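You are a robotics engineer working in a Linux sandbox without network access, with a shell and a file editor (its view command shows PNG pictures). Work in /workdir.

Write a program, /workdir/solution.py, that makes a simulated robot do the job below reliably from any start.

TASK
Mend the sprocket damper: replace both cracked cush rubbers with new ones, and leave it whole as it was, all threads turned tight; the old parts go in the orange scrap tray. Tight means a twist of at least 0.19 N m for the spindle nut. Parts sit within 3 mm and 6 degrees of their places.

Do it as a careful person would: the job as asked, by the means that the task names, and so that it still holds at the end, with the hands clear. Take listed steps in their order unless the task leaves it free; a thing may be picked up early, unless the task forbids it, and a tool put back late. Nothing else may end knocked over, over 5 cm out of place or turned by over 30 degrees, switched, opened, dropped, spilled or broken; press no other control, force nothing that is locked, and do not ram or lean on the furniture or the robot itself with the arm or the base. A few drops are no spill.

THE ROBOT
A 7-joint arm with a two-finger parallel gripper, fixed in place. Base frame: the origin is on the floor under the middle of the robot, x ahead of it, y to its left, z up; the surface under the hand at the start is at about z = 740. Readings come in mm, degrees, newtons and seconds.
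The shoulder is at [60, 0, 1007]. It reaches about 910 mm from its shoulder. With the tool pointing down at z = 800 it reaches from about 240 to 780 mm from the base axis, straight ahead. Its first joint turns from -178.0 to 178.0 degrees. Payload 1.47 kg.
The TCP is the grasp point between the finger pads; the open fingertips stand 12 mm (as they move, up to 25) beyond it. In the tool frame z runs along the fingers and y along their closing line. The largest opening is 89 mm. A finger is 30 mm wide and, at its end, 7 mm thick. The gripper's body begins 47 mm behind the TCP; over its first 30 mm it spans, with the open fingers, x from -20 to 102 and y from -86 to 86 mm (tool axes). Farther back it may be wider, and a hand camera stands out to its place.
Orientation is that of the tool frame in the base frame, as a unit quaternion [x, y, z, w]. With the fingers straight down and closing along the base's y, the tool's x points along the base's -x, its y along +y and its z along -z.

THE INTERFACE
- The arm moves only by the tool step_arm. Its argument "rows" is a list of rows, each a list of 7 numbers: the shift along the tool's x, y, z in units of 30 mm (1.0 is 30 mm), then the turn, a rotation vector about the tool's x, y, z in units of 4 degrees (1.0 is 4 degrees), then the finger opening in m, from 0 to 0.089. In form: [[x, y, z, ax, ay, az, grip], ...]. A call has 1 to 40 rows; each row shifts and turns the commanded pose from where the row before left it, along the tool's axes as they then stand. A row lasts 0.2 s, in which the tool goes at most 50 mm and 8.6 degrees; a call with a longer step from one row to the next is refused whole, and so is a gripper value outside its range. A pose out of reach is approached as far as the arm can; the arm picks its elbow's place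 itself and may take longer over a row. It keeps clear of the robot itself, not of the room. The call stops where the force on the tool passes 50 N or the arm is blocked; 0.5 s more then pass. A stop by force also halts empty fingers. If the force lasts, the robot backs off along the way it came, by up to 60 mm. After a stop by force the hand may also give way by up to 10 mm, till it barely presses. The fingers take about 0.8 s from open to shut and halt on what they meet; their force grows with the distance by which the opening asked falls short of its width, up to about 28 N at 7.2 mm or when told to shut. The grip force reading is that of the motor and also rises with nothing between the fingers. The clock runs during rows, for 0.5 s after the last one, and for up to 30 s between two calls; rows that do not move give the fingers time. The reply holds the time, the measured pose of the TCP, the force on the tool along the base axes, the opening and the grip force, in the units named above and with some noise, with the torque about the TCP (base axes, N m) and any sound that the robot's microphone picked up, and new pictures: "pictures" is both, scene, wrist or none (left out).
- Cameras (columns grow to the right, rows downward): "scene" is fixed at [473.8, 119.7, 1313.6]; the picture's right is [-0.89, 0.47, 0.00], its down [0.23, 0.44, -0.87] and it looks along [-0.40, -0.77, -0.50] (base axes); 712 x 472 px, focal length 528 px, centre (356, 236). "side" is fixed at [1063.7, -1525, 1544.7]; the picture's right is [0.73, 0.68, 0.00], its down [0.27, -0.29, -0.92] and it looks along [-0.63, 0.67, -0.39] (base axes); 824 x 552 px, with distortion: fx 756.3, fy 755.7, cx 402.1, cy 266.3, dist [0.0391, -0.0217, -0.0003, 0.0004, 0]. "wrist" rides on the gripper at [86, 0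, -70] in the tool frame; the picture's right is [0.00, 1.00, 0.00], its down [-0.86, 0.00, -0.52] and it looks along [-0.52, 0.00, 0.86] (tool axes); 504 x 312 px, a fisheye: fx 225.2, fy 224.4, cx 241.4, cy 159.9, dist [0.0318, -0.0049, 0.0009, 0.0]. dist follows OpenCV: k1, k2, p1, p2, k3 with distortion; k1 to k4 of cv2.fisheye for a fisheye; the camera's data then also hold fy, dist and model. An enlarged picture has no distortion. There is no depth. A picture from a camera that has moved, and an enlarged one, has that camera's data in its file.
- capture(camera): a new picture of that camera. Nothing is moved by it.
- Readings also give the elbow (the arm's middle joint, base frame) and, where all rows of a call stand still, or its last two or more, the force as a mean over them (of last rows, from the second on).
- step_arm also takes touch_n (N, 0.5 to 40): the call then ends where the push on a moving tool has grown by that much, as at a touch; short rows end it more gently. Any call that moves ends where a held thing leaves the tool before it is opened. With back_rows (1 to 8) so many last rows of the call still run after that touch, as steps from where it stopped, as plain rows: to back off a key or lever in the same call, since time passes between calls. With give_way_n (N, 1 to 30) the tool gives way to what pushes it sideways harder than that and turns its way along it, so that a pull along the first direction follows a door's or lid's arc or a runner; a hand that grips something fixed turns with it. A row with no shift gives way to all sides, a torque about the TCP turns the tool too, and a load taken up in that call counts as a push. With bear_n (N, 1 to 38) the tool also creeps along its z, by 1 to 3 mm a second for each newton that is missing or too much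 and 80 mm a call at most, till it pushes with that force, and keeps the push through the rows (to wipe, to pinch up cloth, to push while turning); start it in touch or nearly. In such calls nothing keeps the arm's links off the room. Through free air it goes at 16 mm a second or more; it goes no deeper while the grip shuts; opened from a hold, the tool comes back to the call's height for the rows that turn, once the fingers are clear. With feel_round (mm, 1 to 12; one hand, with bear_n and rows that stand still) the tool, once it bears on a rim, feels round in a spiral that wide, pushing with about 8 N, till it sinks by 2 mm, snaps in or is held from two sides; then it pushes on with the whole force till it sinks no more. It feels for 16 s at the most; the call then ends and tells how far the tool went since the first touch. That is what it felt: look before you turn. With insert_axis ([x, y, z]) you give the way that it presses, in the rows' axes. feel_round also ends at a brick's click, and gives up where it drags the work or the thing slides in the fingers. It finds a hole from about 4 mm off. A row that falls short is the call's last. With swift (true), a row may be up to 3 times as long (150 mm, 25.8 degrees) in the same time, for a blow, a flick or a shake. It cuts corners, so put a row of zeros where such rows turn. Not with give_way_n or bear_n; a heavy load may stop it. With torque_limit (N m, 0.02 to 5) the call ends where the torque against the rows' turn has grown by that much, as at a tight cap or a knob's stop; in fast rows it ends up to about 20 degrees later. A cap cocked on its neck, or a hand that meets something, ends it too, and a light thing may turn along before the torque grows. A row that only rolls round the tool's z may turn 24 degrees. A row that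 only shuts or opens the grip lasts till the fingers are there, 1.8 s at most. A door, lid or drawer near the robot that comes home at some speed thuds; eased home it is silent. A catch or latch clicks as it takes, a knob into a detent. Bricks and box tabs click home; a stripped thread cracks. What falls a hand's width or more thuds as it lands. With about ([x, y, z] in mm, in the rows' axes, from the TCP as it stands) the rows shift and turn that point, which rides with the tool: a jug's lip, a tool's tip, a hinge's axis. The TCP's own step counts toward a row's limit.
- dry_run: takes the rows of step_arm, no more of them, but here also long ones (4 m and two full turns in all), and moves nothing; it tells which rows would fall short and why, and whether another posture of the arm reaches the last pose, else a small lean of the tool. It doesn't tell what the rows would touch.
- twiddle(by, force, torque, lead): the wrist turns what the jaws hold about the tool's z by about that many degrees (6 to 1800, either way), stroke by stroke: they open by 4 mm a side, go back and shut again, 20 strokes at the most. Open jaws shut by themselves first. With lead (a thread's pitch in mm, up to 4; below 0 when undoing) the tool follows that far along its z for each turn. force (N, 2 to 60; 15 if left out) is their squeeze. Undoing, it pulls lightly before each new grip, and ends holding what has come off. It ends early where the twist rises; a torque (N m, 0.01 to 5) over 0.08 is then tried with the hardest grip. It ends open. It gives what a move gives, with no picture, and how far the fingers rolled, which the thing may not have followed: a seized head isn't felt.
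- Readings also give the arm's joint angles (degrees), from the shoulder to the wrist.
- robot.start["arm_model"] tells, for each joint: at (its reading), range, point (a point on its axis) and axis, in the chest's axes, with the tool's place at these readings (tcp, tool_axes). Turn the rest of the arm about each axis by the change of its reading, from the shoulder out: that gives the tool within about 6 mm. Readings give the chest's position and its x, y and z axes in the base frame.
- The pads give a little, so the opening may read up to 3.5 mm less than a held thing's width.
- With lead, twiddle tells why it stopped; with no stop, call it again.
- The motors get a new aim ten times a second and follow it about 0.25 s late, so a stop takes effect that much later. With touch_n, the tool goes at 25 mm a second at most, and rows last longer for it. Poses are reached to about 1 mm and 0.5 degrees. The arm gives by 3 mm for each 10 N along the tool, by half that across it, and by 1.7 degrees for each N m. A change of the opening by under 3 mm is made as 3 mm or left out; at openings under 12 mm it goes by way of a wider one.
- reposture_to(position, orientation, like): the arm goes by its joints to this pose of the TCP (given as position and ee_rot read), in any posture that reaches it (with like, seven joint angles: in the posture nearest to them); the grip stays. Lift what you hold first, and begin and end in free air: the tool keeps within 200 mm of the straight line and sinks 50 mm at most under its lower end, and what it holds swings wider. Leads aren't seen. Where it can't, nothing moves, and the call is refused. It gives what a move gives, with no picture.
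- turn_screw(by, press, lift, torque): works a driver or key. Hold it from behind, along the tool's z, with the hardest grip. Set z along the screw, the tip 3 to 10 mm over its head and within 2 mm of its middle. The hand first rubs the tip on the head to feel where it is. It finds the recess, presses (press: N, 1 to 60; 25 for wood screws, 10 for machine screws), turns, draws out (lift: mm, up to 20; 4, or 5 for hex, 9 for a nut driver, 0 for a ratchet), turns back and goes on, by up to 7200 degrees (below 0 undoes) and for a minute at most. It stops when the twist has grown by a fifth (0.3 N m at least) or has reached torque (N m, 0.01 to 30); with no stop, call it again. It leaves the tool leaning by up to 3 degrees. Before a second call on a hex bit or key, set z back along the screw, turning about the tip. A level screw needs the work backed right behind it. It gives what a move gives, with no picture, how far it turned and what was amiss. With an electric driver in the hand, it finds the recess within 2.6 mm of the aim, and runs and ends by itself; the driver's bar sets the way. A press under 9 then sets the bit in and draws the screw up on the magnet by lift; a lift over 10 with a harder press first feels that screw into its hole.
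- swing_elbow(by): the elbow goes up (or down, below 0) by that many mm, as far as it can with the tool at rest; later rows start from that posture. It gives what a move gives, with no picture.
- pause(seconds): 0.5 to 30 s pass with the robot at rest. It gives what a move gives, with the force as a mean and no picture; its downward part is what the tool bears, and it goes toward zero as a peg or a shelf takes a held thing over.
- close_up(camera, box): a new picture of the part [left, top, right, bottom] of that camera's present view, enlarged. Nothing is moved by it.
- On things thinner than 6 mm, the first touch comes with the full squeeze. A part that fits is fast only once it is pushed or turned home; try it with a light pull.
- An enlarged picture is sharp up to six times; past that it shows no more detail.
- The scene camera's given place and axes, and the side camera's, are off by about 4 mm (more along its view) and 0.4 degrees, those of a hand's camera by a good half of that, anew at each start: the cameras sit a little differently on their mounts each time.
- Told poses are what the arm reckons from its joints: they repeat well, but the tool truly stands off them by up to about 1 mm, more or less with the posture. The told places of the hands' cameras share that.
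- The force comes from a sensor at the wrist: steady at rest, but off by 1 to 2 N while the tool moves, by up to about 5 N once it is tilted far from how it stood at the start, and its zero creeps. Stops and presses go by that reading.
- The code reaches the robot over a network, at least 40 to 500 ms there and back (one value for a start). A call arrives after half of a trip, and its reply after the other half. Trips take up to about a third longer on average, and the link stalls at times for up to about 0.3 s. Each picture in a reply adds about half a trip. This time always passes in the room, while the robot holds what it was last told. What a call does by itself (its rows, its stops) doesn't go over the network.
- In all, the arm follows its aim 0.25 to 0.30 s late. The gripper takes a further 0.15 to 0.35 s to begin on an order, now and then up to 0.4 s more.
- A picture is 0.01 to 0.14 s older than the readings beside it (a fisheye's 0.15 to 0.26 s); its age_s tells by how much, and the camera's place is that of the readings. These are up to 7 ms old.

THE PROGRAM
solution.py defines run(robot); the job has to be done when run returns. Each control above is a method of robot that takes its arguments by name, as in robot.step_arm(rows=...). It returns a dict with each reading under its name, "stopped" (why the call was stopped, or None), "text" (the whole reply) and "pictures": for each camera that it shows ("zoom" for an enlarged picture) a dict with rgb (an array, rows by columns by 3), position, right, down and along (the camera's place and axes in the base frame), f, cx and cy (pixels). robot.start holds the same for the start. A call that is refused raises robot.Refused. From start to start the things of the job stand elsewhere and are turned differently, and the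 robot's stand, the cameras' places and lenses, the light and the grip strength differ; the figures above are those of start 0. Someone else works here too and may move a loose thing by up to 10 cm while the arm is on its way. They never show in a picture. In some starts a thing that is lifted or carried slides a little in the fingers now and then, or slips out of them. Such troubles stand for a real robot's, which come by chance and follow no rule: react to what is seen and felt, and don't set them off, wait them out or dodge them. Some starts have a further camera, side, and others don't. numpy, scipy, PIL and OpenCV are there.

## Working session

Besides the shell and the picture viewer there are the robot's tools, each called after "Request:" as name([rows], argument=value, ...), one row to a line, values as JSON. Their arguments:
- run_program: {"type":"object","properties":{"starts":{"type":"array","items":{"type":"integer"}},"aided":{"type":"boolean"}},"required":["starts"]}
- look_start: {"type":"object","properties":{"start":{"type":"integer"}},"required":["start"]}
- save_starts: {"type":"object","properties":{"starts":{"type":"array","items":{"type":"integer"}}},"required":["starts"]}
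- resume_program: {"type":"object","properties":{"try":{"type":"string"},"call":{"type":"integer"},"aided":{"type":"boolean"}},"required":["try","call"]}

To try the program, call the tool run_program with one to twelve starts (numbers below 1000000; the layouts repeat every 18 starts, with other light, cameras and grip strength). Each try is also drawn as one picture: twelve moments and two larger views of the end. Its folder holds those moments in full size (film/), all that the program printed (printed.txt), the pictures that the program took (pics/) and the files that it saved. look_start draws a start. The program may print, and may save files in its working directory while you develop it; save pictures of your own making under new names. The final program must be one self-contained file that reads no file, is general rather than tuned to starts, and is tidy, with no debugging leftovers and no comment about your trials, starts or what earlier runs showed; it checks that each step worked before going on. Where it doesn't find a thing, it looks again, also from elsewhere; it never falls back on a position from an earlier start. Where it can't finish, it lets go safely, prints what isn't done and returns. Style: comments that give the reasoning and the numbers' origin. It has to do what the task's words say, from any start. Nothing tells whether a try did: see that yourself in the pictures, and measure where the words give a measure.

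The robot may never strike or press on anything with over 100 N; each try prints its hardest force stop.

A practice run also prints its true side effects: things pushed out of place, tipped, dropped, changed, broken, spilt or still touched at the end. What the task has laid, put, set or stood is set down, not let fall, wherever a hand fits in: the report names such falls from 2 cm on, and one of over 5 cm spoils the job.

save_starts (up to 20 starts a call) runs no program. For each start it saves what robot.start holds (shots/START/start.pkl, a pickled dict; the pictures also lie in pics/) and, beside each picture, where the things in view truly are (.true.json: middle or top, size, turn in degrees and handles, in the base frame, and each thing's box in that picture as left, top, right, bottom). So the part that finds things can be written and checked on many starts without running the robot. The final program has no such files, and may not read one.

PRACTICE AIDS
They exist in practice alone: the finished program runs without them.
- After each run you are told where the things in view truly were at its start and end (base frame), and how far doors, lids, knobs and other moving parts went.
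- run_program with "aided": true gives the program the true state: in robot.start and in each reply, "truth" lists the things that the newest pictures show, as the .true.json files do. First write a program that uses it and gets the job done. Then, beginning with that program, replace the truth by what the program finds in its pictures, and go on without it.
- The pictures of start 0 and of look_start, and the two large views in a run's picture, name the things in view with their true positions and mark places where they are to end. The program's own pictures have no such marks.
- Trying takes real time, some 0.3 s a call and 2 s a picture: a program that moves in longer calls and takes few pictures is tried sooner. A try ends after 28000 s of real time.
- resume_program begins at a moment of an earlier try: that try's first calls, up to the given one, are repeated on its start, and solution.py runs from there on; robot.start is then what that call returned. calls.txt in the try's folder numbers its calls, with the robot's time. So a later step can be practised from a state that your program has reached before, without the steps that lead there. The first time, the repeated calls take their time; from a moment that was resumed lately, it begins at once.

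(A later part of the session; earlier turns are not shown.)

```bash
cd /workdir && grep -v "^      #" runs/057_start179/log.txt | cut -c1-230 | head -120; grep DROP runs/057_start148/log.txt
```

```text
> survey #0 t0
  FELT 0.1
  SURVEY z 740.1 mount [-0.3 -0.1  1.5  0.1  0.1  0.1] hub [328.5 563.2] [-0.5  1.2] tray [130.7 490.6 740.1  53.9] spares [(array([262.5, 729.7]), 'bench'), (array([201. , 621.7]), 'bench')]
> take_off nut #22 t23
  HEAD 315 room 20 [328.5 563.2 886.1]
  GRIP gap 24.1 offset [-0.3 -0.5 27.8] tilt [-0.  0.  0.]
!! nut: the place is out of reach
> park nut #32 t223
  HEAD 220 room 18 [140.5 615.2 740.1]
  SIGHT nut scores 0.82 0.13 [140.5 615.7 740.1 -49.9] ('true', [141.0, 615.0, 747.0], 0, 'err', array([-0.5,  0.7]))
> take_off washer #41 t239
  HEAD 220 room 20 [328.5 563.2 882.1]
  GRIP gap 34.3 offset [ 0.1  0.4 23.5] tilt [-0.  0.  0.]
  HEAD 65 room 22 [392.5 747.2 741.1]
!! washer: it slipped out of the fingers
> find washer #49 t254
> hunt washer #49 t254
  GUESS washer stand [357.4 646.8] 0.87 [418.2 672.2 739.7] t1 | 0.87 [418.2 672.2 739.7] t1 | 0.31 [262.6 726.7 765.2] t9 | 0.26 [302.2 667.3 767.5] t69 ('true', [418.0, 671.0, 742.0], 0)
  FOUND washer score 0.95 loose [418.5 672.3 741.4] tilt 1 ('true', [418.0, 671.0, 742.0], 0, 'err', array([ 0.5,  1.3, -0.6]))
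> pick_up washer #68 t284
  HEAD 420 room -16 [418.5 672.3 740.1]
> salvage washer #68 t284
!! washer: the fingers shut to 0.0 mm
!! washer: stopped in row 2: the held thing left the tool; the commanded pose is now the measured one
> find washer #77 t313
> hunt washer #77 t313
  GUESS washer stand [288.5 672.3] 0.41 [203.9 624.3 766.4] t19 | 0.41 [400.7 672.3 755.7] t79 | 0.38 [409.2 669.5 753.2] t7 | 0.37 [265.8 730.5 767.8] t14 ('true', [411.0, 673.0, 742.0], 0)
  GUESS washer stand [353.5 559.7] 0.71 [411.3 673.8 739.4] t1 | 0.71 [411.3 673.8 739.4] t1 | 0.26 [410.8 664.1 756.1] t18 | 0.25 [315.8 664.  755.4] t77 ('true', [411.0, 673.0, 742.0], 0)
  FOUND washer score 0.95 loose [411.2 674.7 741.4] tilt 0 ('true', [411.0, 673.0, 742.0], 0, 'err', array([ 0.2,  1.7, -0.6]))
> pick_up washer #123 t388
  HEAD 415 room -13 [411.2 674.7 740.1]
> salvage washer #123 t388
> slide washer #123 t388
!! washer: something is in the way
!! washer: the arm fell short of its aim
> find washer #127 t410
> hunt washer #127 t410
  GUESS washer stand [281.2 674.7] 0.38 [265.5 730.9 767.3] t15 | 0.36 [409.3 669.4 753.7] t7 | 0.33 [204.9 624.5 768.5] t20 | 0.25 [284.4 650.4 764.7] t73 ('true', [411.0, 673.0, 742.0], 0)
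  FOUND washer score 0.95 loose [411.3 674.5 740.7] tilt 1 ('true', [411.0, 673.0, 742.0], 0, 'err', array([ 0.3,  1.5, -1.3]))
> pick_up washer #155 t455
  HEAD 425 room -17 [411.3 674.5 740.1]
> salvage washer #155 t455
> slide washer #155 t455
!! washer: something is in the way
> find washer #158 t470
> hunt washer #158 t470
  GUESS washer stand [281.3 674.5] 0.38 [409.4 670.2 751.7] t5 | 0.38 [265.4 730.7 767.3] t15 | 0.35 [202.4 621.  767.1] t24 | 0.32 [215.9 616.8 758.6] t71 ('true', [411.0, 673.0, 742.0], 0)
  FOUND washer score 0.96 loose [411.3 674.7 740.7] tilt 1 ('true', [411.0, 673.0, 742.0], 0, 'err', array([ 0.3,  1.7, -1.3]))
> pick_up washer #177 t501
  HEAD 415 room -13 [411.3 674.7 740.1]
> salvage washer #177 t501
> slide washer #177 t501
!! washer: something is in the way
!! washer: the arm fell short of its aim
> find washer #181 t523
> hunt washer #181 t523
  GUESS washer stand [281.3 674.7] 0.40 [203.7 624.2 766.3] t20 | 0.38 [409.3 669.6 753. ] t6 | 0.36 [265.5 730.9 767.9] t15 | 0.28 [326.3 666.  751.5] t41 ('true', [411.0, 673.0, 742.0], 0)
  FOUND washer score 0.95 loose [411.3 674.5 740.8] tilt 0 ('true', [411.0, 673.0, 742.0], 0, 'err', array([ 0.3,  1.5, -1.2]))
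> pick_up washer #209 t568
  HEAD 430 room -18 [411.3 674.5 740.1]
> salvage washer #209 t568
> slide washer #209 t568
!! washer: something is in the way
> find washer #212 t584
> hunt washer #212 t584
  GUESS washer stand [281.3 674.5] 0.40 [265.7 730.5 767.1] t12 | 0.37 [408.9 669.7 753.6] t7 | 0.36 [204.1 624.6 767.1] t21 | 0.33 [216.  616.4 755. ] t70 ('true', [411.0, 673.0, 742.0], 0)
  FOUND washer score 0.95 loose [411.2 674.6 740.7] tilt 1 ('true', [411.0, 673.0, 742.0], 0, 'err', array([ 0.2,  1.6, -1.3]))
> pick_up washer #240 t628
  HEAD 420 room -16 [411.2 674.6 740.1]
> salvage washer #240 t628
> slide washer #240 t628
!! washer: something is in the way
> find washer #243 t643
> hunt washer #243 t643
  GUESS washer stand [281.2 674.6] 0.37 [202.9 621.4 767.6] t24 | 0.35 [265.4 730.8 767.6] t16 | 0.35 [408.5 669.4 755.3] t8 | 0.33 [216.6 618.2 758.6] t71 ('true', [411.0, 673.0, 742.0], 0)
  GUESS washer stand [346.2 562. ] 0.68 [411.1 673.2 740.5] t1 | 0.68 [411.1 673.7 739.8] t1 | 0.34 [284.1 630.8 760.9] t74 | 0.32 [287.6 632.4 764.1] t71 ('true', [411.0, 673.0, 742.0], 0)
  FOUND washer score 0.95 loose [411.2 674.6 740.7] tilt 1 ('true', [411.0, 673.0, 742.0], 0, 'err', array([ 0.2,  1.6, -1.3]))
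> pick_up washer #289 t718
  HEAD 420 room -16 [411.2 674.6 740.1]
> salvage washer #289 t718
> slide washer #289 t718
!! washer: something is in the way
> find washer #292 t738
> hunt washer #292 t738
  GUESS washer stand [281.2 674.6] 0.38 [409.6 670.4 751.2] t6 | 0.33 [265.4 730.9 767.3] t16 | 0.33 [215.5 615.9 756.1] t70 | 0.28 [326.1 666.5 751.3] t41 ('true', [411.0, 673.0, 742.0], 0)
  FOUND washer score 0.95 loose [411.1 674.6 741.2] tilt 0 ('true', [411.0, 673.0, 742.0], 0, 'err', array([ 0.1,  1.6, -0.8]))
> pick_up washer #311 t770
  HEAD 430 room -18 [411.1 674.6 740.1]
> salvage washer #311 t770
> slide washer #311 t770
!! washer: something is in the way
!! washer: the arm fell short of its aim
!! Not done: the washer could not be brought to its place. the new rubber is not fitted; the new rubber is not fitted; the carrier is not fitted; the spacer is not fitted; the washer is not fitted; the nut is not fitted
> stand_down #314 t785
  DROP impossible far
  DROP impossible far
  DROP impossible far
  DROP impossible far
  DROP? nut tilt 0
```

View /workdir/runs/057_start179/film.png

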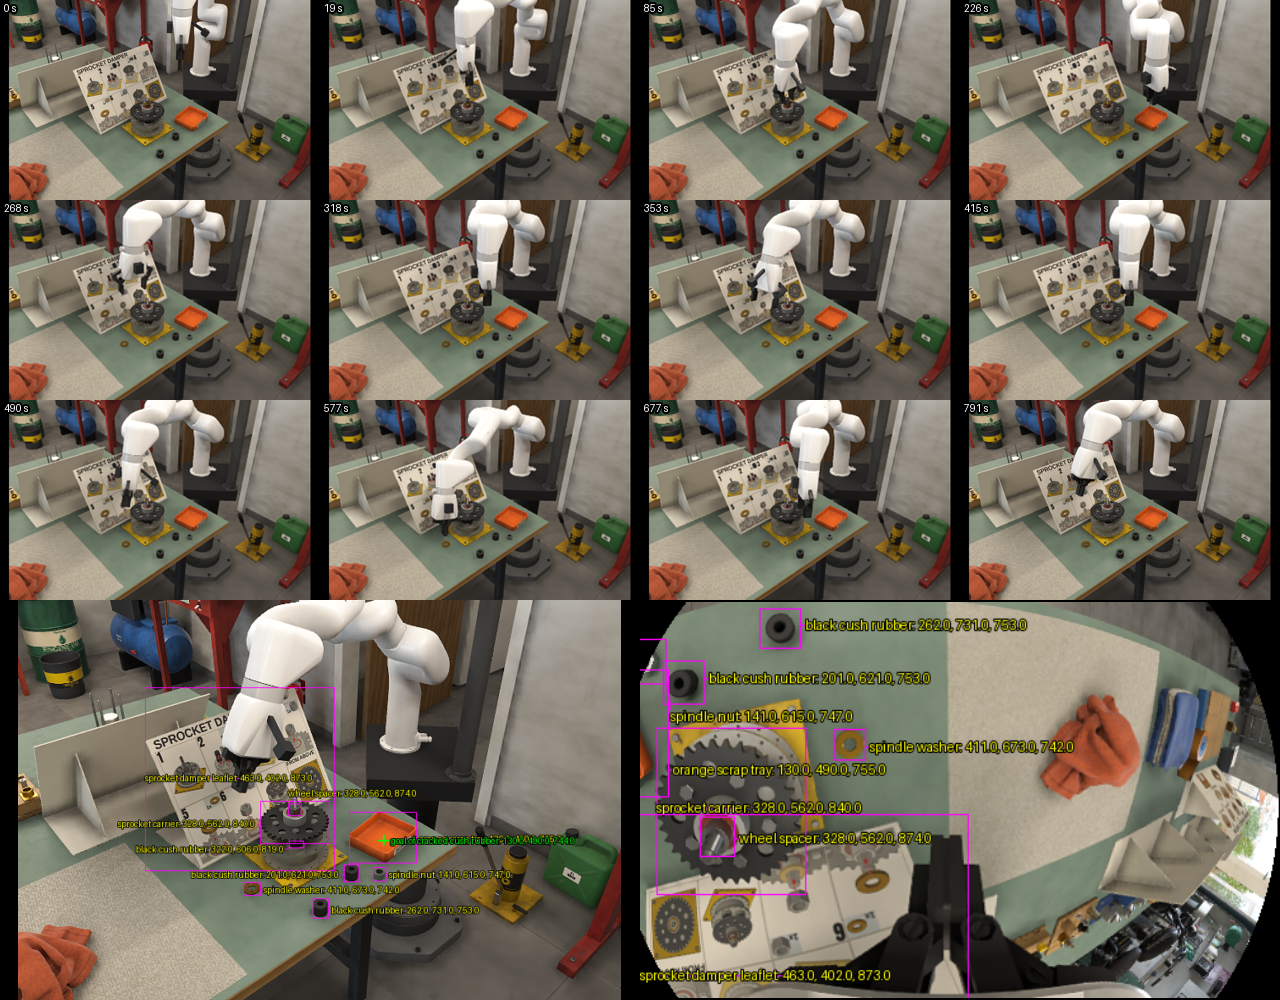

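```bash
cd /workdir && cp dev/final_056.py solution.py && md5sum solution.py && diff <(cat dev/src_v4/*.py) <(cat src/*.py); ls runs/057_start179; sed -n 1,400p runs/057_start179/log.txt | grep -n "^#" | sed -n 100,170p | cut -c1-260
```

```text
a47227183a4e963350402bc0fe5efa19  solution.py
520a521
> MOST_LEAN = 32  # the camera still clears the bench by 20 mm at this lean
568a570,577
> def drawn_in(position, lean=MOST_LEAN):
>     """The position, or the nearest one at its height that is reached with that much outward lean.
>     The arm reaches less far high up than down at the bench."""
>     up, out = WRIST_LENGTH * unit(lean)
>     reach = np.sqrt(STRETCH ** 2 - (position[2] + up - SHOULDER[2]) ** 2) + out
>     return position - at(unit(azimuth(position)), 0) * max(norm((position - SHOULDER)[:2]) - reach, 0)
> 
> 
667c676
<         self.move(position, heading, lean, step=25)
---
>         self.move(drawn_in(position), heading, lean, step=25)
711c720
<         if self.position[2] < z - 1 and self.move(at(self.aim, z), lean=lean, step=step, touch=touch):
---
>         if self.position[2] < z - 1 and self.move(drawn_in(at(self.aim, z)), lean=lean, step=step, touch=touch):
1000d1008
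< MOST_LEAN = 32             # the camera still clears the bench by 20 mm at this lean
1041c1049
<             self.cross(*self.tool_pose(at(point, max(point[2], self.bench_z + TRAVEL)), heading))
---
>             self.cross(*self.tool_pose(drawn_in(at(point, max(point[2], self.bench_z + TRAVEL))), heading))
1193c1201,1202
<         """Pictures of a place from three sides; the hand stands back a little, so as not to hide it."""
---
>         """Pictures of a place from three sides; the hand stands back a little, so as not to hide it.
>         A far place is looked at from nearer in, so that the leaning hand points at it."""
1202c1211
<             hand.travel(at(point[:2] + radius / 3 * unit(heading), z), heading)
---
>             hand.travel(drawn_in(at(point[:2] + radius / 3 * unit(heading), z), 20), heading)
1442c1451
<         leans = [LEVEL] + [size * at(unit(way), 0) for size in (12, 24) for way in range(0, 360, 45)]
---
>         leans = [LEVEL] + [size * at(unit(way), 0) for size in (12, 24, MOST_LEAN) for way in range(0, 360, 45)]
calls.txt
data.pkl
film
film.png
log.txt
pics
printed.txt
solution.py
```

```bash
cd /workdir && cat src/d_arm.py
```

```text
# ------------------------------------------------------------------------------------------------
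# The arm. The tool's attitude is a heading (where its x axis, the camera's side, points) and a lean.

SHOULDER = np.array([60.0, 0.0, 1007.0])
# From the arm's model: the wrist lies 250 mm behind the TCP. Its distance from the shoulder and the
# last joint's roll are kept somewhat inside their limits.
WRIST_LENGTH = 250
FOLD, STRETCH = 200, 705
ROLL_LIMIT = 165
MOST_LEAN = 32  # the camera still clears the bench by 20 mm at this lean
UPRIGHT_REACH = 475  # the TCP's distance from the shoulder's axis when the upper arm is upright and the hand aloft
GIVE = 0.7  # mm by which the TCP stays behind its aim for each newton that it pushes down
DOWNWARD = np.diag([1.0, -1.0, -1.0])


def finger_reach(gap):
    """How far the fingertips stand beyond the TCP; they swing forward as they shut (measured by touch)."""
    return np.interp(gap, [0, 12, 24, 30, 36, 45, 56, 70, 89],
                     [24.1, 24.9, 24.9, 24.8, 24.5, 23.3, 21.8, 18.6, 12.2])


def hand_points(gap):
    """Points on the outside of the hand in tool axes: fingers, their links, body, camera and wrist."""
    g, tips = gap / 2, finger_reach(gap)
    side = [(x, g + out, z) for x in (-15, 0, 15) for out, z in ((0, tips), (7, tips), (14, 12), (21, -12))]
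    side += [(0, g + 35, -27), (0, g + 47, -42)]
    side += [(x, y, -47) for x in (-28, 0, 28) for y in range(0, 53, 13)]
    side += [(x, 13, -62) for x in (72, 89, 106)] + [(50, 0, -95), (-58, 20, -78)]
    side += [(*radius * unit(a), z) for radius, z in ((50, -150), (65, -WRIST_LENGTH)) for a in range(0, 181, 45)]
    return np.vstack([side, np.array(side) * [1, -1, 1]])


def attitude(heading, lean=LEVEL):
    return spun(lean) @ spun(heading * UP) @ DOWNWARD


def heading_and_lean(rotation):
    return yaw_and_lean(rotation @ DOWNWARD)


def azimuth(position):
    x, y = position[:2] - SHOULDER[:2]
    return np.degrees(np.arctan2(y, x))


def stretch(position, lean):
    return norm(position + WRIST_LENGTH * spun(lean) @ UP - SHOULDER)


def reaching_lean(position, lean=LEVEL):
    """The lean, with as much outward lean added as it takes to reach a far place."""
    outward = at(unit(azimuth(position) - 90), 0)
    for extra in range(36):
        if stretch(position, lean + extra * outward) <= STRETCH:
            return lean + extra * outward
    raise Trouble('the place is out of reach')


def drawn_in(position, lean=MOST_LEAN):
    """The position, or the nearest one at its height that is reached with that much outward lean.
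    The arm reaches less far high up than down at the bench."""
    up, out = WRIST_LENGTH * unit(lean)
    reach = np.sqrt(STRETCH ** 2 - (position[2] + up - SHOULDER[2]) ** 2) + out
    return position - at(unit(azimuth(position)), 0) * max(norm((position - SHOULDER)[:2]) - reach, 0)


class Arm:
    """Moves to poses in the base frame. Rows count from the commanded pose, which is tracked as the aim."""

    def __init__(self, robot):
        self.robot = robot
        self.opening = min(robot.start['finger_gap'], 89)
        self.holding, self.held_gap = False, 0
        self.read(robot.start)
        self.take_over_pose()

    def read(self, reply):
        self.position = np.array(reply['position'], float)
        self.rotation = Rotation.from_quat(reply['ee_rot']).as_matrix()
        self.heading, _ = heading_and_lean(self.rotation)
        self.force = np.array(reply['ft_force'], float)
        self.gap = reply['finger_gap']
        self.joints = reply['joint angles']
        self.roll = self.joints[6]
        self.elbow = reply['elbow']
        self.stopped = reply['stopped'] or ''

    def take_over_pose(self, share=1.0):
        """Bring the tracked aim to the measured pose; a small share follows drift but not noise."""
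        if share == 1.0:
            self.aim, self.aim_rotation = self.position, self.rotation
        else:
            self.aim = self.aim + share * (self.position - self.aim)
            miss = Rotation.from_matrix(self.rotation @ self.aim_rotation.T).as_rotvec(degrees=True)
            self.aim_rotation = spun(share * miss) @ self.aim_rotation

    def roll_at(self, position, heading):
        """The last joint's angle there: it makes up for the first joint's turn, and turns the tool."""
        return wrap(self.roll + wrap(azimuth(position) - azimuth(self.position)) - (heading - self.heading))

    def turn_to(self, position, heading):
        """The turn to that heading, the way round that doesn't cross the last joint's stop."""
        return self.roll + wrap(azimuth(position) - azimuth(self.position)) - self.roll_at(position, heading)

    def reaches(self, position, heading, lean):
        """A sideways lean takes up some of the last joint's range, at most about its own size."""
        sideways = abs(lean[:2] @ unit(azimuth(position)))
        return (abs(self.roll_at(position, heading)) <= ROLL_LIMIT - sideways
                and FOLD <= stretch(position, lean) <= STRETCH + 2)

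    def send(self, rows, **options):
        rows = [[*map(float, row), self.opening / 1000] for row in rows]
        self.read(self.robot.step_arm(rows=rows, **options))
        # Even the spindle, on which emptied fingers may shut, is under three quarters as wide as any part.
        if self.holding and (self.gap < 0.75 * self.held_gap or 'left the tool' in self.stopped):
            self.holding = False
            self.take_over_pose()
            raise Trouble('it slipped out of the fingers')

    def rows_to(self, position, heading, lean, step):
        """A straight line in rows of at most step mm and 8 degrees."""
        first_heading, first_lean = heading_and_lean(self.aim_rotation)
        turn = wrap(heading - first_heading)
        turn += 360 * np.round((self.turn_to(position, heading) - turn) / 360)
        count = int(max(norm(position - self.aim) / step, (abs(turn) + norm(lean - first_lean)) / 8)) + 1
        rows, before = [], self.aim_rotation
        for k in range(1, count + 1):
            after = attitude(first_heading + turn * k / count, first_lean + (lean - first_lean) * k / count)
            rows.append([*(before.T @ (position - self.aim) / count / 30),
                         *(Rotation.from_matrix(before.T @ after).as_rotvec(degrees=True) / 4)])
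            before = after
        return rows

    def move(self, position, heading=None, lean=LEVEL, step=30, touch=None, rest=0):
        """Go there, then rest for so many rows. With touch (N), stop at a contact and return True."""
        position = np.array(position, float)
        if heading is None:
            heading = heading_and_lean(self.aim_rotation)[0]
        lean = reaching_lean(position, lean)
        rows = self.rows_to(position, heading, lean, step) + [np.zeros(6)] * rest
        for k in range(0, len(rows), 40):
            self.send(rows[k:k + 40], **({'touch_n': touch} if touch else {}))
            if self.stopped:
                break
        if touch and 'as much as was asked' in self.stopped:
            way = (position - self.aim) / norm(position - self.aim)
            self.aim = self.aim + way * ((self.position - self.aim) @ way)
            return True
        self.aim, self.aim_rotation = position, attitude(heading, lean)
        # A row that falls short ends the call without a stop, so the arrival has to be checked.
        miss = norm(self.position - position)
        if self.stopped or miss > 12 or abs(wrap(self.heading - heading)) > 4:
            self.take_over_pose()
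            raise Trouble(self.stopped or 'the arm fell short of its aim')
        if not touch:
            self.take_over_pose(1.0 if miss > 1.5 else 0.4)
        return False

    def swing_elbow(self, by=150):
        with suppress(self.robot.Refused):
            self.read(self.robot.swing_elbow(by=by))

    def cross(self, position, heading, lean):
        """A move through free air. A lean can make the elbow sag toward the work, so it is put up again."""
        self.move(drawn_in(position), heading, lean, step=25)
        if self.elbow[2] < SHOULDER[2] + 80:
            self.swing_elbow()

    @property
    def aside(self):
        """How far the first joint stands off the hand's direction."""
        return abs(self.joints[0] - azimuth(self.position))

    def straighten(self, z):
        """The arm keeps its elbow to the side once it is there, and the first joint then runs into its stop.
        If raising the elbow doesn't help, the posture is changed. That swings the tool about, so it is done
        at the safe height z."""
        if self.aside > 45:
            self.swing_elbow()
        if self.aside <= 45:
            return
        way = azimuth(self.position)
        roll = np.clip(wrap(way - self.heading), -120, 120)
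        self.rise(z)
        self.move(self.aim, way - roll)
        if self.aside > 80:
            # The first joint follows the upper arm's lean, so that is led round by the side:
            # forward if the second joint's angle is over 0, else backward.
            self.swing_elbow(-30)
            reach = UPRIGHT_REACH + np.copysign(110, self.joints[1])
            self.move(at(SHOULDER[:2] + reach * unit(way), z), step=25)
            self.swing_elbow()
        # It is only a precaution, so the work goes on if it is refused.
        with suppress(self.robot.Refused):
            self.read(self.robot.reposture_to(position=self.position.tolist(),
                                              orientation=Rotation.from_matrix(self.rotation).as_quat().tolist(),
                                              like=np.array([way, 0, 0, self.joints[3], 0, 85, roll]).tolist()))
        self.take_over_pose()

    def settle(self, position, heading, lean, step=10):
        """Move, and correct until the place is reached to better than the arm's usual millimetre."""
        for _ in range(3):
            self.move(position, heading, lean, step, rest=1)
            if norm((self.position - position)[:2]) < 0.6 and abs(self.position[2] - position[2]) < 1:
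                break

    def rise(self, z, step=20, touch=None):
        lean = heading_and_lean(self.aim_rotation)[1]
        if self.position[2] < z - 1 and self.move(drawn_in(at(self.aim, z)), lean=lean, step=step, touch=touch):
            raise Trouble('the hand is caught under something')

    def jaws(self, opening):
        self.opening = opening
        self.holding = self.holding and opening == 0
        self.send([np.zeros(6)])

    def feel_height(self, xy, expected, margin):
        """The height at which the fingertips meet something; -inf if they don't, to margin below expected."""
        reach = finger_reach(self.opening)
        self.move(at(xy, expected + reach + margin), step=5, touch=3)
        if not self.move(at(xy, expected + reach - margin), step=1.5, touch=2):
            return -np.inf
        return self.position[2] - reach

    def feel_in(self, push, spiral):
        """Bear down and feel round until the held part sinks in."""
        self.send([np.zeros(6)] * 10, bear_n=push, feel_round=spiral)
        self.take_over_pose()
        self.aim = self.aim - GIVE * max(self.force[2], 0) * UP

    def wipe(self, shift, push):
        """From a touch, move along the level while bearing down."""
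        self.send(self.rows_to(self.aim + at(shift, 0), *heading_and_lean(self.aim_rotation), 3), bear_n=push)
        self.take_over_pose()

    def press(self, force):
        """From a touch, push down with that force and come back. The steps are a little less than the
        missing force calls for, and yield sideways, so that the push is straight and never overshoots."""
        start = self.aim
        for _ in range(10):
            missing = force - self.force[2]
            if missing < 2:
                break
            target = self.aim + [*(0.25 * self.force[:2]), -min(6, 0.8 * GIVE * missing)]
            self.send(self.rows_to(target, *heading_and_lean(self.aim_rotation), 3))
            self.aim = target
            if self.stopped:
                self.take_over_pose()
                break
        self.move(start + 4 * UP, step=6)

    def twiddle(self, turn, torque, calls):
        """Turn a nut (on, if turn is over 0) by up to calls times turn, until something stops it."""
        self.holding = False
        for _ in range(calls):
            self.read(self.robot.twiddle(by=turn, lead=PITCH if turn > 0 else -PITCH, torque=torque))
            self.take_over_pose()
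            self.holding = 'still held' in self.stopped
            self.opening = 0 if self.holding else self.gap
            if self.stopped:
                break
```

```bash
cd /workdir && cat src/g_hand.py
```

```text
# ------------------------------------------------------------------------------------------------
# The hand, moved by the foot of the part that it holds or is about to take

TRAVEL = SPINDLE_TOP + 21  # the foot's height over the bench on the way from place to place
ALOFT = 370                # the TCP's height at which even a held carrier clears the leaflet by 45 mm


class Hand(Arm):
    """offset is the foot in tool axes, tilt the lean (seen from the heading) at which the part stands
    upright, and twist the part's yaw over the heading."""

    def __init__(self, robot):
        super().__init__(robot)
        self.bench_z = 740.0  # the task's figure, until the true height has been felt
        self.twist = 0.0
        self.plan_grip(NUT)

    def plan_grip(self, kind):
        self.offset, self.tilt = (finger_reach(kind.width) + kind.tips) * UP, LEVEL

    @property
    def foot(self):
        return self.position + self.rotation @ self.offset

    def tool_pose(self, point, heading):
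        """The (position, heading, lean) of the tool that puts the foot on point."""
        lean = attitude(heading) @ self.tilt
        for _ in range(2):
            lean = reaching_lean(point - attitude(heading, lean) @ self.offset, lean)
        return point - attitude(heading, lean) @ self.offset, heading, lean

    def foot_to(self, point, heading=None, **options):
        if heading is None:
            heading = heading_and_lean(self.aim_rotation)[0]
        return self.move(*self.tool_pose(point, heading), **options)

    def lift(self, by, step):
        self.rise(self.position[2] + by, step)

    def clear(self, step=20, touch=None):
        self.rise(self.position[2] + self.bench_z + TRAVEL - self.foot[2], step, touch)

    def travel(self, point, heading):
        if norm((point - self.foot)[:2]) > 12 or abs(self.turn_to(point, heading)) > 12:
            self.clear()
            self.cross(*self.tool_pose(drawn_in(at(point, max(point[2], self.bench_z + TRAVEL))), heading))
        self.foot_to(point, heading, step=20, rest=1)

    def close_on(self, part):
        """Grip, and note how the part lies in the fingers. The gap may be wider by a nut's corners."""
        kind = part.kind
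        self.jaws(0)
        if not -3.5 < self.gap - kind.width < 4.5:
            raise Trouble(f'the fingers shut to {self.gap} mm')
        self.holding, self.held_gap, part.place = True, self.gap, 'hand'
        rotation = self.aim_rotation.T @ part.rotation
        swing = np.cross(rotation[:, 2] * np.sign(rotation[2, 2]), UP)
        angle = np.degrees(np.arcsin(min(norm(swing), 1)))
        self.tilt = swing / max(norm(swing), 1e-9) * min(angle, MOST_LEAN)
        depth = kind.solid.depth(DOWNWARD @ spun(self.tilt) @ rotation)
        self.offset = self.rotation.T @ (part.middle - self.position) + depth * spun(-self.tilt) @ UP
        self.twist = part.pose[3] - self.heading

    def reckon(self, part):
        part.pose, part.lean = np.array([*self.foot, self.heading + self.twist]), LEVEL

    def lose(self, part):
        """Count the part as lost. Fingers that are shut on something, perhaps the spindle, are opened;
        those that have met may be resting on the part, and would drag it along by opening."""
        if part.place == 'hand':
            self.reckon(part)
        part.place = 'lost'
        if self.opening == 0 and self.gap > 3:
            self.jaws(part.kind.opening)

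    def let_go(self, part, place):
        self.reckon(part)
        part.place = place
        self.jaws(part.kind.opening)
        self.lift(part.kind.height - part.kind.tips + 8, step=6)
        self.plan_grip(part.kind)
```

```bash
cd /workdir && cat src/i_job.py
```

```text
# ------------------------------------------------------------------------------------------------
# The job

LOOK = 75      # the foot's height over a part from which the camera sees it between the open fingers
TORQUE = 0.35  # N m: well over the 0.19 asked for, and within what the fingers can pass on


class Job:
    def __init__(self, robot):
        self.hand = Hand(robot)
        self.scout = Scout(robot, self.hand)
        self.troubles = (Trouble, robot.Refused)
        self.bench = None
        self.plan = []
        # Only a part that was gripped upright, and has met nothing since, is fit to go on.
        self.square = False
        # The troubles with the present part: in all, and since it was last held or slid.
        self.setbacks = self.misses = 0
        self.chance = np.random.default_rng(0)

    def best_of(self, options):
        """The (merit, ...) with the most merit; after setbacks it varies, so as not to fail alike again."""
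        if not options:
            raise Trouble('the hand cannot get there')
        return max(options, key=lambda option: option[0] + self.setbacks * self.chance.normal())[1:]

    def best_heading(self, part, point, headings=range(0, 360, 5)):
        """(heading, room) for having the foot at point with room for the open hand, both fingers at
        one height, little turning, and the last joint away from its stop."""
        hand, options = self.hand, []
        for heading in headings:
            position, _, lean = hand.tool_pose(point, heading)
            if hand.reaches(position, heading, lean):
                on_axis = norm(point[:2] - self.bench.hub) < 15
                room = 20 if on_axis else self.bench.room(position, attitude(heading, lean), part.kind.opening, part)
                merit = (min(room, 20) - 3 * abs(lean[:2] @ unit(heading))
                         - norm(lean - attitude(heading) @ hand.tilt) - 0.01 * abs(hand.turn_to(position, heading))
                         - 0.1 * max(abs(hand.roll_at(position, heading)) - 145, 0))
                options.append((merit, heading, room))
        return self.best_of(options)

    def find(self, part):
        """A part that was last near its seat has most likely stayed or slid back there, so it is felt for."""
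        hand, kind, seat = self.hand, part.kind, part.seat
        if seat is not None and norm((part.pose - seat)[:2]) < 40:
            hand.opening = kind.feeler
            hand.plan_grip(kind)
            hand.travel(at(seat, self.bench.z + TRAVEL), self.best_heading(part, seat[:3])[0])
            foot = hand.feel_height(seat[:2], seat[2] + kind.height + 9, 11) - kind.height
            hand.clear()
            if foot > -np.inf and self.scout.sight_on_seat(part, foot):
                part.place = 'hub'
                return
        self.scout.hunt(part)

    # Taking hold

    def grip_headings(self, part):
        return part.pose[3] + 90 + np.arange(0, 360, part.kind.flats or 5)

    def grip(self, part, heading):
        """Come down round an upright part and shut the fingers."""
        hand, kind, point = self.hand, part.kind, part.pose[:3]
        hand.settle(*hand.tool_pose(point + (max(kind.height - kind.tips, 10) + 6) * UP, heading), step=15)
        if kind is WASHER and part.place != 'hub':
            # It is so thin that the fingertips have to rest on the bench.
            arrived = hand.foot_to(point - 6 * UP, step=2, touch=2) and hand.foot[2] < point[2] + 0.5
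        else:
            # On the spindle the washer overhangs the spacer, so the fingers can reach past its underside.
            arrived = not hand.foot_to(point - (kind is WASHER) * UP, step=4, touch=4, rest=1)
        if not arrived:
            raise Trouble('the fingers did not come down beside it')
        hand.close_on(part)
        self.square = norm(hand.tilt) < 3

    def take_off(self, part):
        hand = self.hand
        hand.plan_grip(part.kind)
        heading, _ = self.best_heading(part, part.pose[:3], self.grip_headings(part))
        hand.opening = part.kind.opening
        hand.travel(part.pose[:3] + 45 * UP, heading)
        self.grip(part, heading)
        if part.kind is NUT:
            # The thread is six turns long.
            hand.twiddle(-720, torque=0.6, calls=6)
            if not hand.holding:
                raise Trouble('it did not come off its thread')
        hand.lift(30, step=3)

    def pick_up(self, part):
        hand, kind = self.hand, part.kind
        hand.plan_grip(kind)
        headings = self.grip_headings(part)
        if kind is CARRIER:
            # Grip it so that the last joint can also turn it back to the yaw that it had on the hub.
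            headings = [h for h in headings if abs(hand.roll_at(part.seat, h + part.seat[3] - part.pose[3])) < 150]
        heading, room = self.best_heading(part, part.pose[:3], headings)
        # The washer is so thin that only level fingertips catch it.
        if room < 2 or self.misses > 2 or kind is WASHER and reaching_lean(part.pose[:3] + hand.offset).any():
            part.place = 'astray'
            return
        hand.opening = kind.opening
        hand.travel(part.pose[:3] + LOOK * UP, heading)
        planned = part.pose.copy()
        self.scout.sight(part)
        # If it has been moved, the grip has to be planned anew.
        if norm((part.pose - planned)[:2]) < 8:
            self.grip(part, heading + part.pose[3] - planned[3])
            hand.lift(20, step=6)

    def come_down(self, position, heading, lean, opening):
        """Go to a cramped place from above, by feel."""
        hand = self.hand
        hand.opening = opening
        hand.cross(at(position, max(hand.position[2], position[2])), heading, lean)
        if hand.move(position, heading, lean, step=5, touch=5):
            raise Trouble('something is in the way')
        hand.settle(position, heading, lean)

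    def salvage(self, part):
        """Take up a part that lies on its side, leans, or is hemmed in. The fingers close across its axis,
        and are pitched toward that axis, so that pitching them back sets the part upright again."""
        hand, kind, options = self.hand, part.kind, []
        floor = part.middle[2] - kind.solid.depth(part.rotation)
        outside = hand_points(kind.opening)
        # deepest is how far the fingertips are to go past the part's middle.
        deepest, most_lean, pitches = 8, MOST_LEAN + 3, range(-90, 91, 15)
        if kind is CARRIER:
            # Its disc is in the fingers' way, so the hand has to lean nearly as it does.
            deepest, most_lean, pitches = kind.height / 2 - kind.tips, 45, (-12, 0, 12)
        for turn, pitch, shift in product(range(0, 360, {NUT: 30, CARRIER: 36}.get(kind, 15)), pitches, (-8, 0, 8)):
            rotation = part.rotation @ attitude(turn + 90) @ spun([0, pitch, 0])
            heading, lean = heading_and_lean(rotation)
            level = part.middle + rotation @ [shift, 0, -finger_reach(kind.width)]
            if norm(lean) > most_lean or abs(rotation[2, 1]) > 0.35 or not hand.reaches(level, heading, lean):
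                continue
            depth = min(deepest, (level[2] + (outside @ rotation[2]).min() - floor) / -rotation[2, 2])
            overlap = kind.height / 2 * np.cos(np.radians(pitch))
            room = self.bench.room(level + depth * rotation[:, 2], rotation, kind.opening, part, floor + 2)
            if depth + overlap > 3 and room > -8:
                merit = (2 * min(room, 6) + min(depth + overlap, 6) - 0.12 * max(abs(pitch) - MOST_LEAN, 0)
                         - 0.05 * norm(lean) - 8 * abs(rotation[2, 1]) - 0.15 * abs(shift)
                         - 3 * (kind is NUT and turn % 60 != 0))
                options.append((merit, level, rotation, overlap, room))
        patience = max([0] + [2 if room > 0 else 1 for *_, room in options])
        if self.misses >= patience and kind is not CARRIER and floor < self.bench.z + PLATE_TOP + 4:
            return self.slide(part, floor)
        level, rotation, overlap, _ = self.best_of(options)
        along, (heading, lean) = rotation[:, 2], heading_and_lean(rotation)
        self.come_down(level + (deepest - 35) * along, heading, lean, kind.opening)
        hand.move(level + deepest * along, heading, lean, step=2, touch=2)
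        if (hand.position - level) @ along + overlap < 1.5:
            raise Trouble('the fingers did not come down beside it')
        hand.close_on(part)
        self.square = False
        self.bench.shunned.append(part.pose[:2].copy())
        hand.lift(20, step=4)

    def slide(self, part, floor):
        """Draw a part that the open fingers cannot get at into the open, under the shut fingertips."""
        hand, options = self.hand, []
        top = at(part.pose, 2 * part.middle[2] - floor)
        shift = at(self.best_of(self.bench.ways_out(part, floor))[0] - top[:2], 0)
        leans = [LEVEL] + [size * at(unit(way), 0) for size in (12, 24, MOST_LEAN) for way in range(0, 360, 45)]
        for heading, lean in product(range(0, 360, 15), leans):
            rotation = attitude(heading, lean)
            start = top - finger_reach(0) * rotation[:, 2]
            if all(hand.reaches(start + share * shift, heading, lean) for share in (0, 1)):
                room = min(self.bench.room(start + share * shift, rotation, 0, part, floor + 2)
                           for share in (0, 0.5, 1))
                options.append((min(room, 10) - 0.2 * norm(lean) - 0.1 * abs(lean[:2] @ unit(heading)),
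                                start, heading, lean))
        start, heading, lean = self.best_of(options)
        self.come_down(start + 20 * UP, heading, lean, 0)
        hand.move(start - 10 * UP, heading, lean, step=2, touch=2)
        if hand.position[2] > start[2] + 10:
            raise Trouble('something is in the way')
        hand.wipe(shift, 6)
        hand.lift(20, step=5)
        part.pose[:3] += shift
        part.place, self.misses = 'lost', 0

    # Putting down

    def set_down(self, part, xy, floor, place):
        """Lower the part until it is felt to rest, let go, and see that it stands."""
        hand = self.hand
        hand.travel(at(xy, floor + 40), self.best_heading(part, at(xy, floor))[0])
        touch = 4 if part.kind is CARRIER else 2
        rests = (hand.foot_to(at(xy, floor + 4), step=5, touch=touch + 1)
                 or hand.foot_to(at(xy, floor - 10), step=1.5, touch=touch))
        if not rests or hand.foot[2] > floor + 14:
            self.bench.shunned.append(xy)
            raise Trouble('it did not come to rest on a flat place')
        hand.let_go(part, place)
        part.pose[2] = floor
        hand.foot_to(part.pose[:3] + LOOK * UP, step=20, rest=1)
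        self.scout.sight(part)

    def park(self, part):
        self.set_down(part, self.bench.parking(part), self.bench.z, 'bench')

    def scrap(self, part):
        self.scout.find_tray()
        self.set_down(part, self.bench.scrap_place(part), self.bench.z + TRAY_FLOOR, 'tray')

    # Fitting

    def slip_on(self, part):
        """Bring the part over the spindle or the cup, and feel it into place."""
        hand, kind, seat = self.hand, part.kind, part.seat
        mouth = at(seat, self.bench.z + kind.mouth)
        if kind is CARRIER:
            # Any fifth of a turn fits the pins into the rubbers; its former yaw is preferred.
            headings = [h for h in seat[3] - hand.twist + FIFTHS if hand.reaches(mouth, h, LEVEL)]
            heading, _ = self.best_heading(part, seat[:3], headings[:1])
        else:
            heading, _ = self.best_heading(part, seat[:3])
        hand.travel(mouth + 15 * UP, heading)
        self.square = False
        for spiral in (3, 5):
            hand.foot_to(mouth + 3 * UP, step=3, touch=3)
            hand.settle(*hand.tool_pose(mouth + 3 * UP, heading))
            hand.feel_in(kind.push, spiral)
            if hand.foot[2] < self.bench.z + kind.entered:
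                return
            hand.foot_to(at(hand.foot, mouth[2] + 15), step=5)
        raise Trouble('it did not go on')

    def press_home(self, part):
        """Feel the part's top against the height that it had, and press on it where that is called for."""
        hand, kind = self.hand, part.kind
        top = part.seat[2] + kind.height
        hand.jaws(kind.feeler)

        def proud(force=0):
            if force:
                hand.press(force)
            return hand.feel_height(part.seat[:2], top, 4) - top

        # A push fit takes up to 35 N, and a rubber that has not snapped in stands over 3 mm proud.
        slack, last_push = (2.4, 45) if kind is RUBBER else (1.5, 20)
        height = proud()
        if kind is RUBBER and height > -slack:
            height = proud(37)
        if height > slack:
            height = proud(last_push)
        if abs(height) > slack:
            raise Trouble('it is not home')

    def fit(self, part):
        self.slip_on(part)
        if part.kind is NUT:
            self.hand.twiddle(720, TORQUE, calls=4)
        tight = part.kind is not NUT or 'rose to the torque' in self.hand.stopped
        self.hand.let_go(part, 'hub')
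        if not tight:
            raise Trouble('it did not get tight')
        self.press_home(part)
        # The carrier would sit just as low with its pins between the rubbers, so its yaw is checked.
        if part.kind is CARRIER and not (self.scout.sight_on_seat(part, part.seat[2])
                                         and abs(wrap(part.pose[3] - part.seat[3], 72)) < 8):
            raise Trouble('its pins are not in the rubbers')
        part.seen_at(part.seat)
        part.place = 'home'

    # The order of things

    def advance(self, part, goal):
        """One step toward the goal, from wherever the part is. After a setback the hand rises by feel."""
        self.hand.clear(step=10, touch=20 if self.setbacks else None)
        self.hand.straighten(self.bench.z + ALOFT)
        if part.place == 'lost':
            self.find(part)
        elif part.place == 'astray':
            self.salvage(part)
        elif part.place == 'hub':
            self.take_off(part)
        elif part.place != 'hand':
            self.pick_up(part)
        elif goal == 'tray':
            self.scrap(part)
        elif goal == 'home' and self.square:
            self.fit(part)
        else:
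            self.park(part)

    def bring(self, part, goal):
        """After any trouble, a part that isn't in the fingers is looked for before it is touched again."""
        self.setbacks = self.misses = 0
        for _ in range(60):
            if part.place == goal:
                return
            if part.place == 'hand':
                self.misses = 0
            try:
                self.advance(part, goal)
            except self.troubles as trouble:
                print(f'{part.name}: {trouble}')
                self.setbacks += 1
                self.misses += 1
                if not self.hand.holding:
                    self.hand.lose(part)
            if self.setbacks > 12:
                break
        raise GiveUp(f'the {part.name} could not be brought to its place')

    def attempt(self, look):
        """Looking changes nothing, so it can simply be done again."""
        for _ in range(2):
            try:
                return look()
            except self.troubles as trouble:
                print(trouble)
        return look()

    def check_scrap(self, cracked):
        hand = self.hand
        hand.opening = 89
        self.scout.find_tray()
        for part in cracked:
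            try:
                hand.travel(at(part.pose, self.bench.z + TRAVEL), hand.heading)
                self.scout.sight(part)
            except Trouble:
                part.place = 'lost'
                self.bring(part, 'tray')

    def mend(self):
        stack, spares = self.attempt(self.scout.survey)
        self.bench = self.scout.bench
        self.plan = [(part, 'home') for part in spares + stack[::-1]]
        for part in stack:
            self.bring(part, 'bench')
        cracked = self.attempt(lambda: self.scout.cracked_rubbers(stack[-1]))
        for old, new in zip(cracked, spares):
            new.seat = old.seat
        self.plan[:0] = [(part, 'tray') for part in cracked]
        for part, goal in self.plan:
            self.bring(part, goal)
        self.attempt(lambda: self.check_scrap(cracked))

    def stand_down(self):
        """Put down whatever is still in the fingers, and take the hand clear of the work."""
        hand = self.hand
        for part, _ in self.plan:
            if part.place == 'hand' and hand.holding:
                with suppress(GiveUp, *self.troubles):
                    self.park(part)
        with suppress(*self.troubles):
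            if hand.holding:
                hand.foot_to(at(hand.foot, hand.bench_z - 5), step=4, touch=3)
                hand.jaws(89)
            hand.rise(hand.bench_z + 280, touch=20)


def run(robot):
    job = Job(robot)
    try:
        job.mend()
        print('Done: both rubbers are replaced, the nut is tight, and the old rubbers are in the tray.')
    except (GiveUp, Trouble, robot.Refused) as reason:
        left = [f'the {part.name} is not {"in the tray" if goal == "tray" else "fitted"}'
                for part, goal in job.plan if part.place != goal]
        print(f'Not done: {reason}.', '; '.join(left) if job.plan else 'Nothing has been taken apart.')
    job.stand_down()
```

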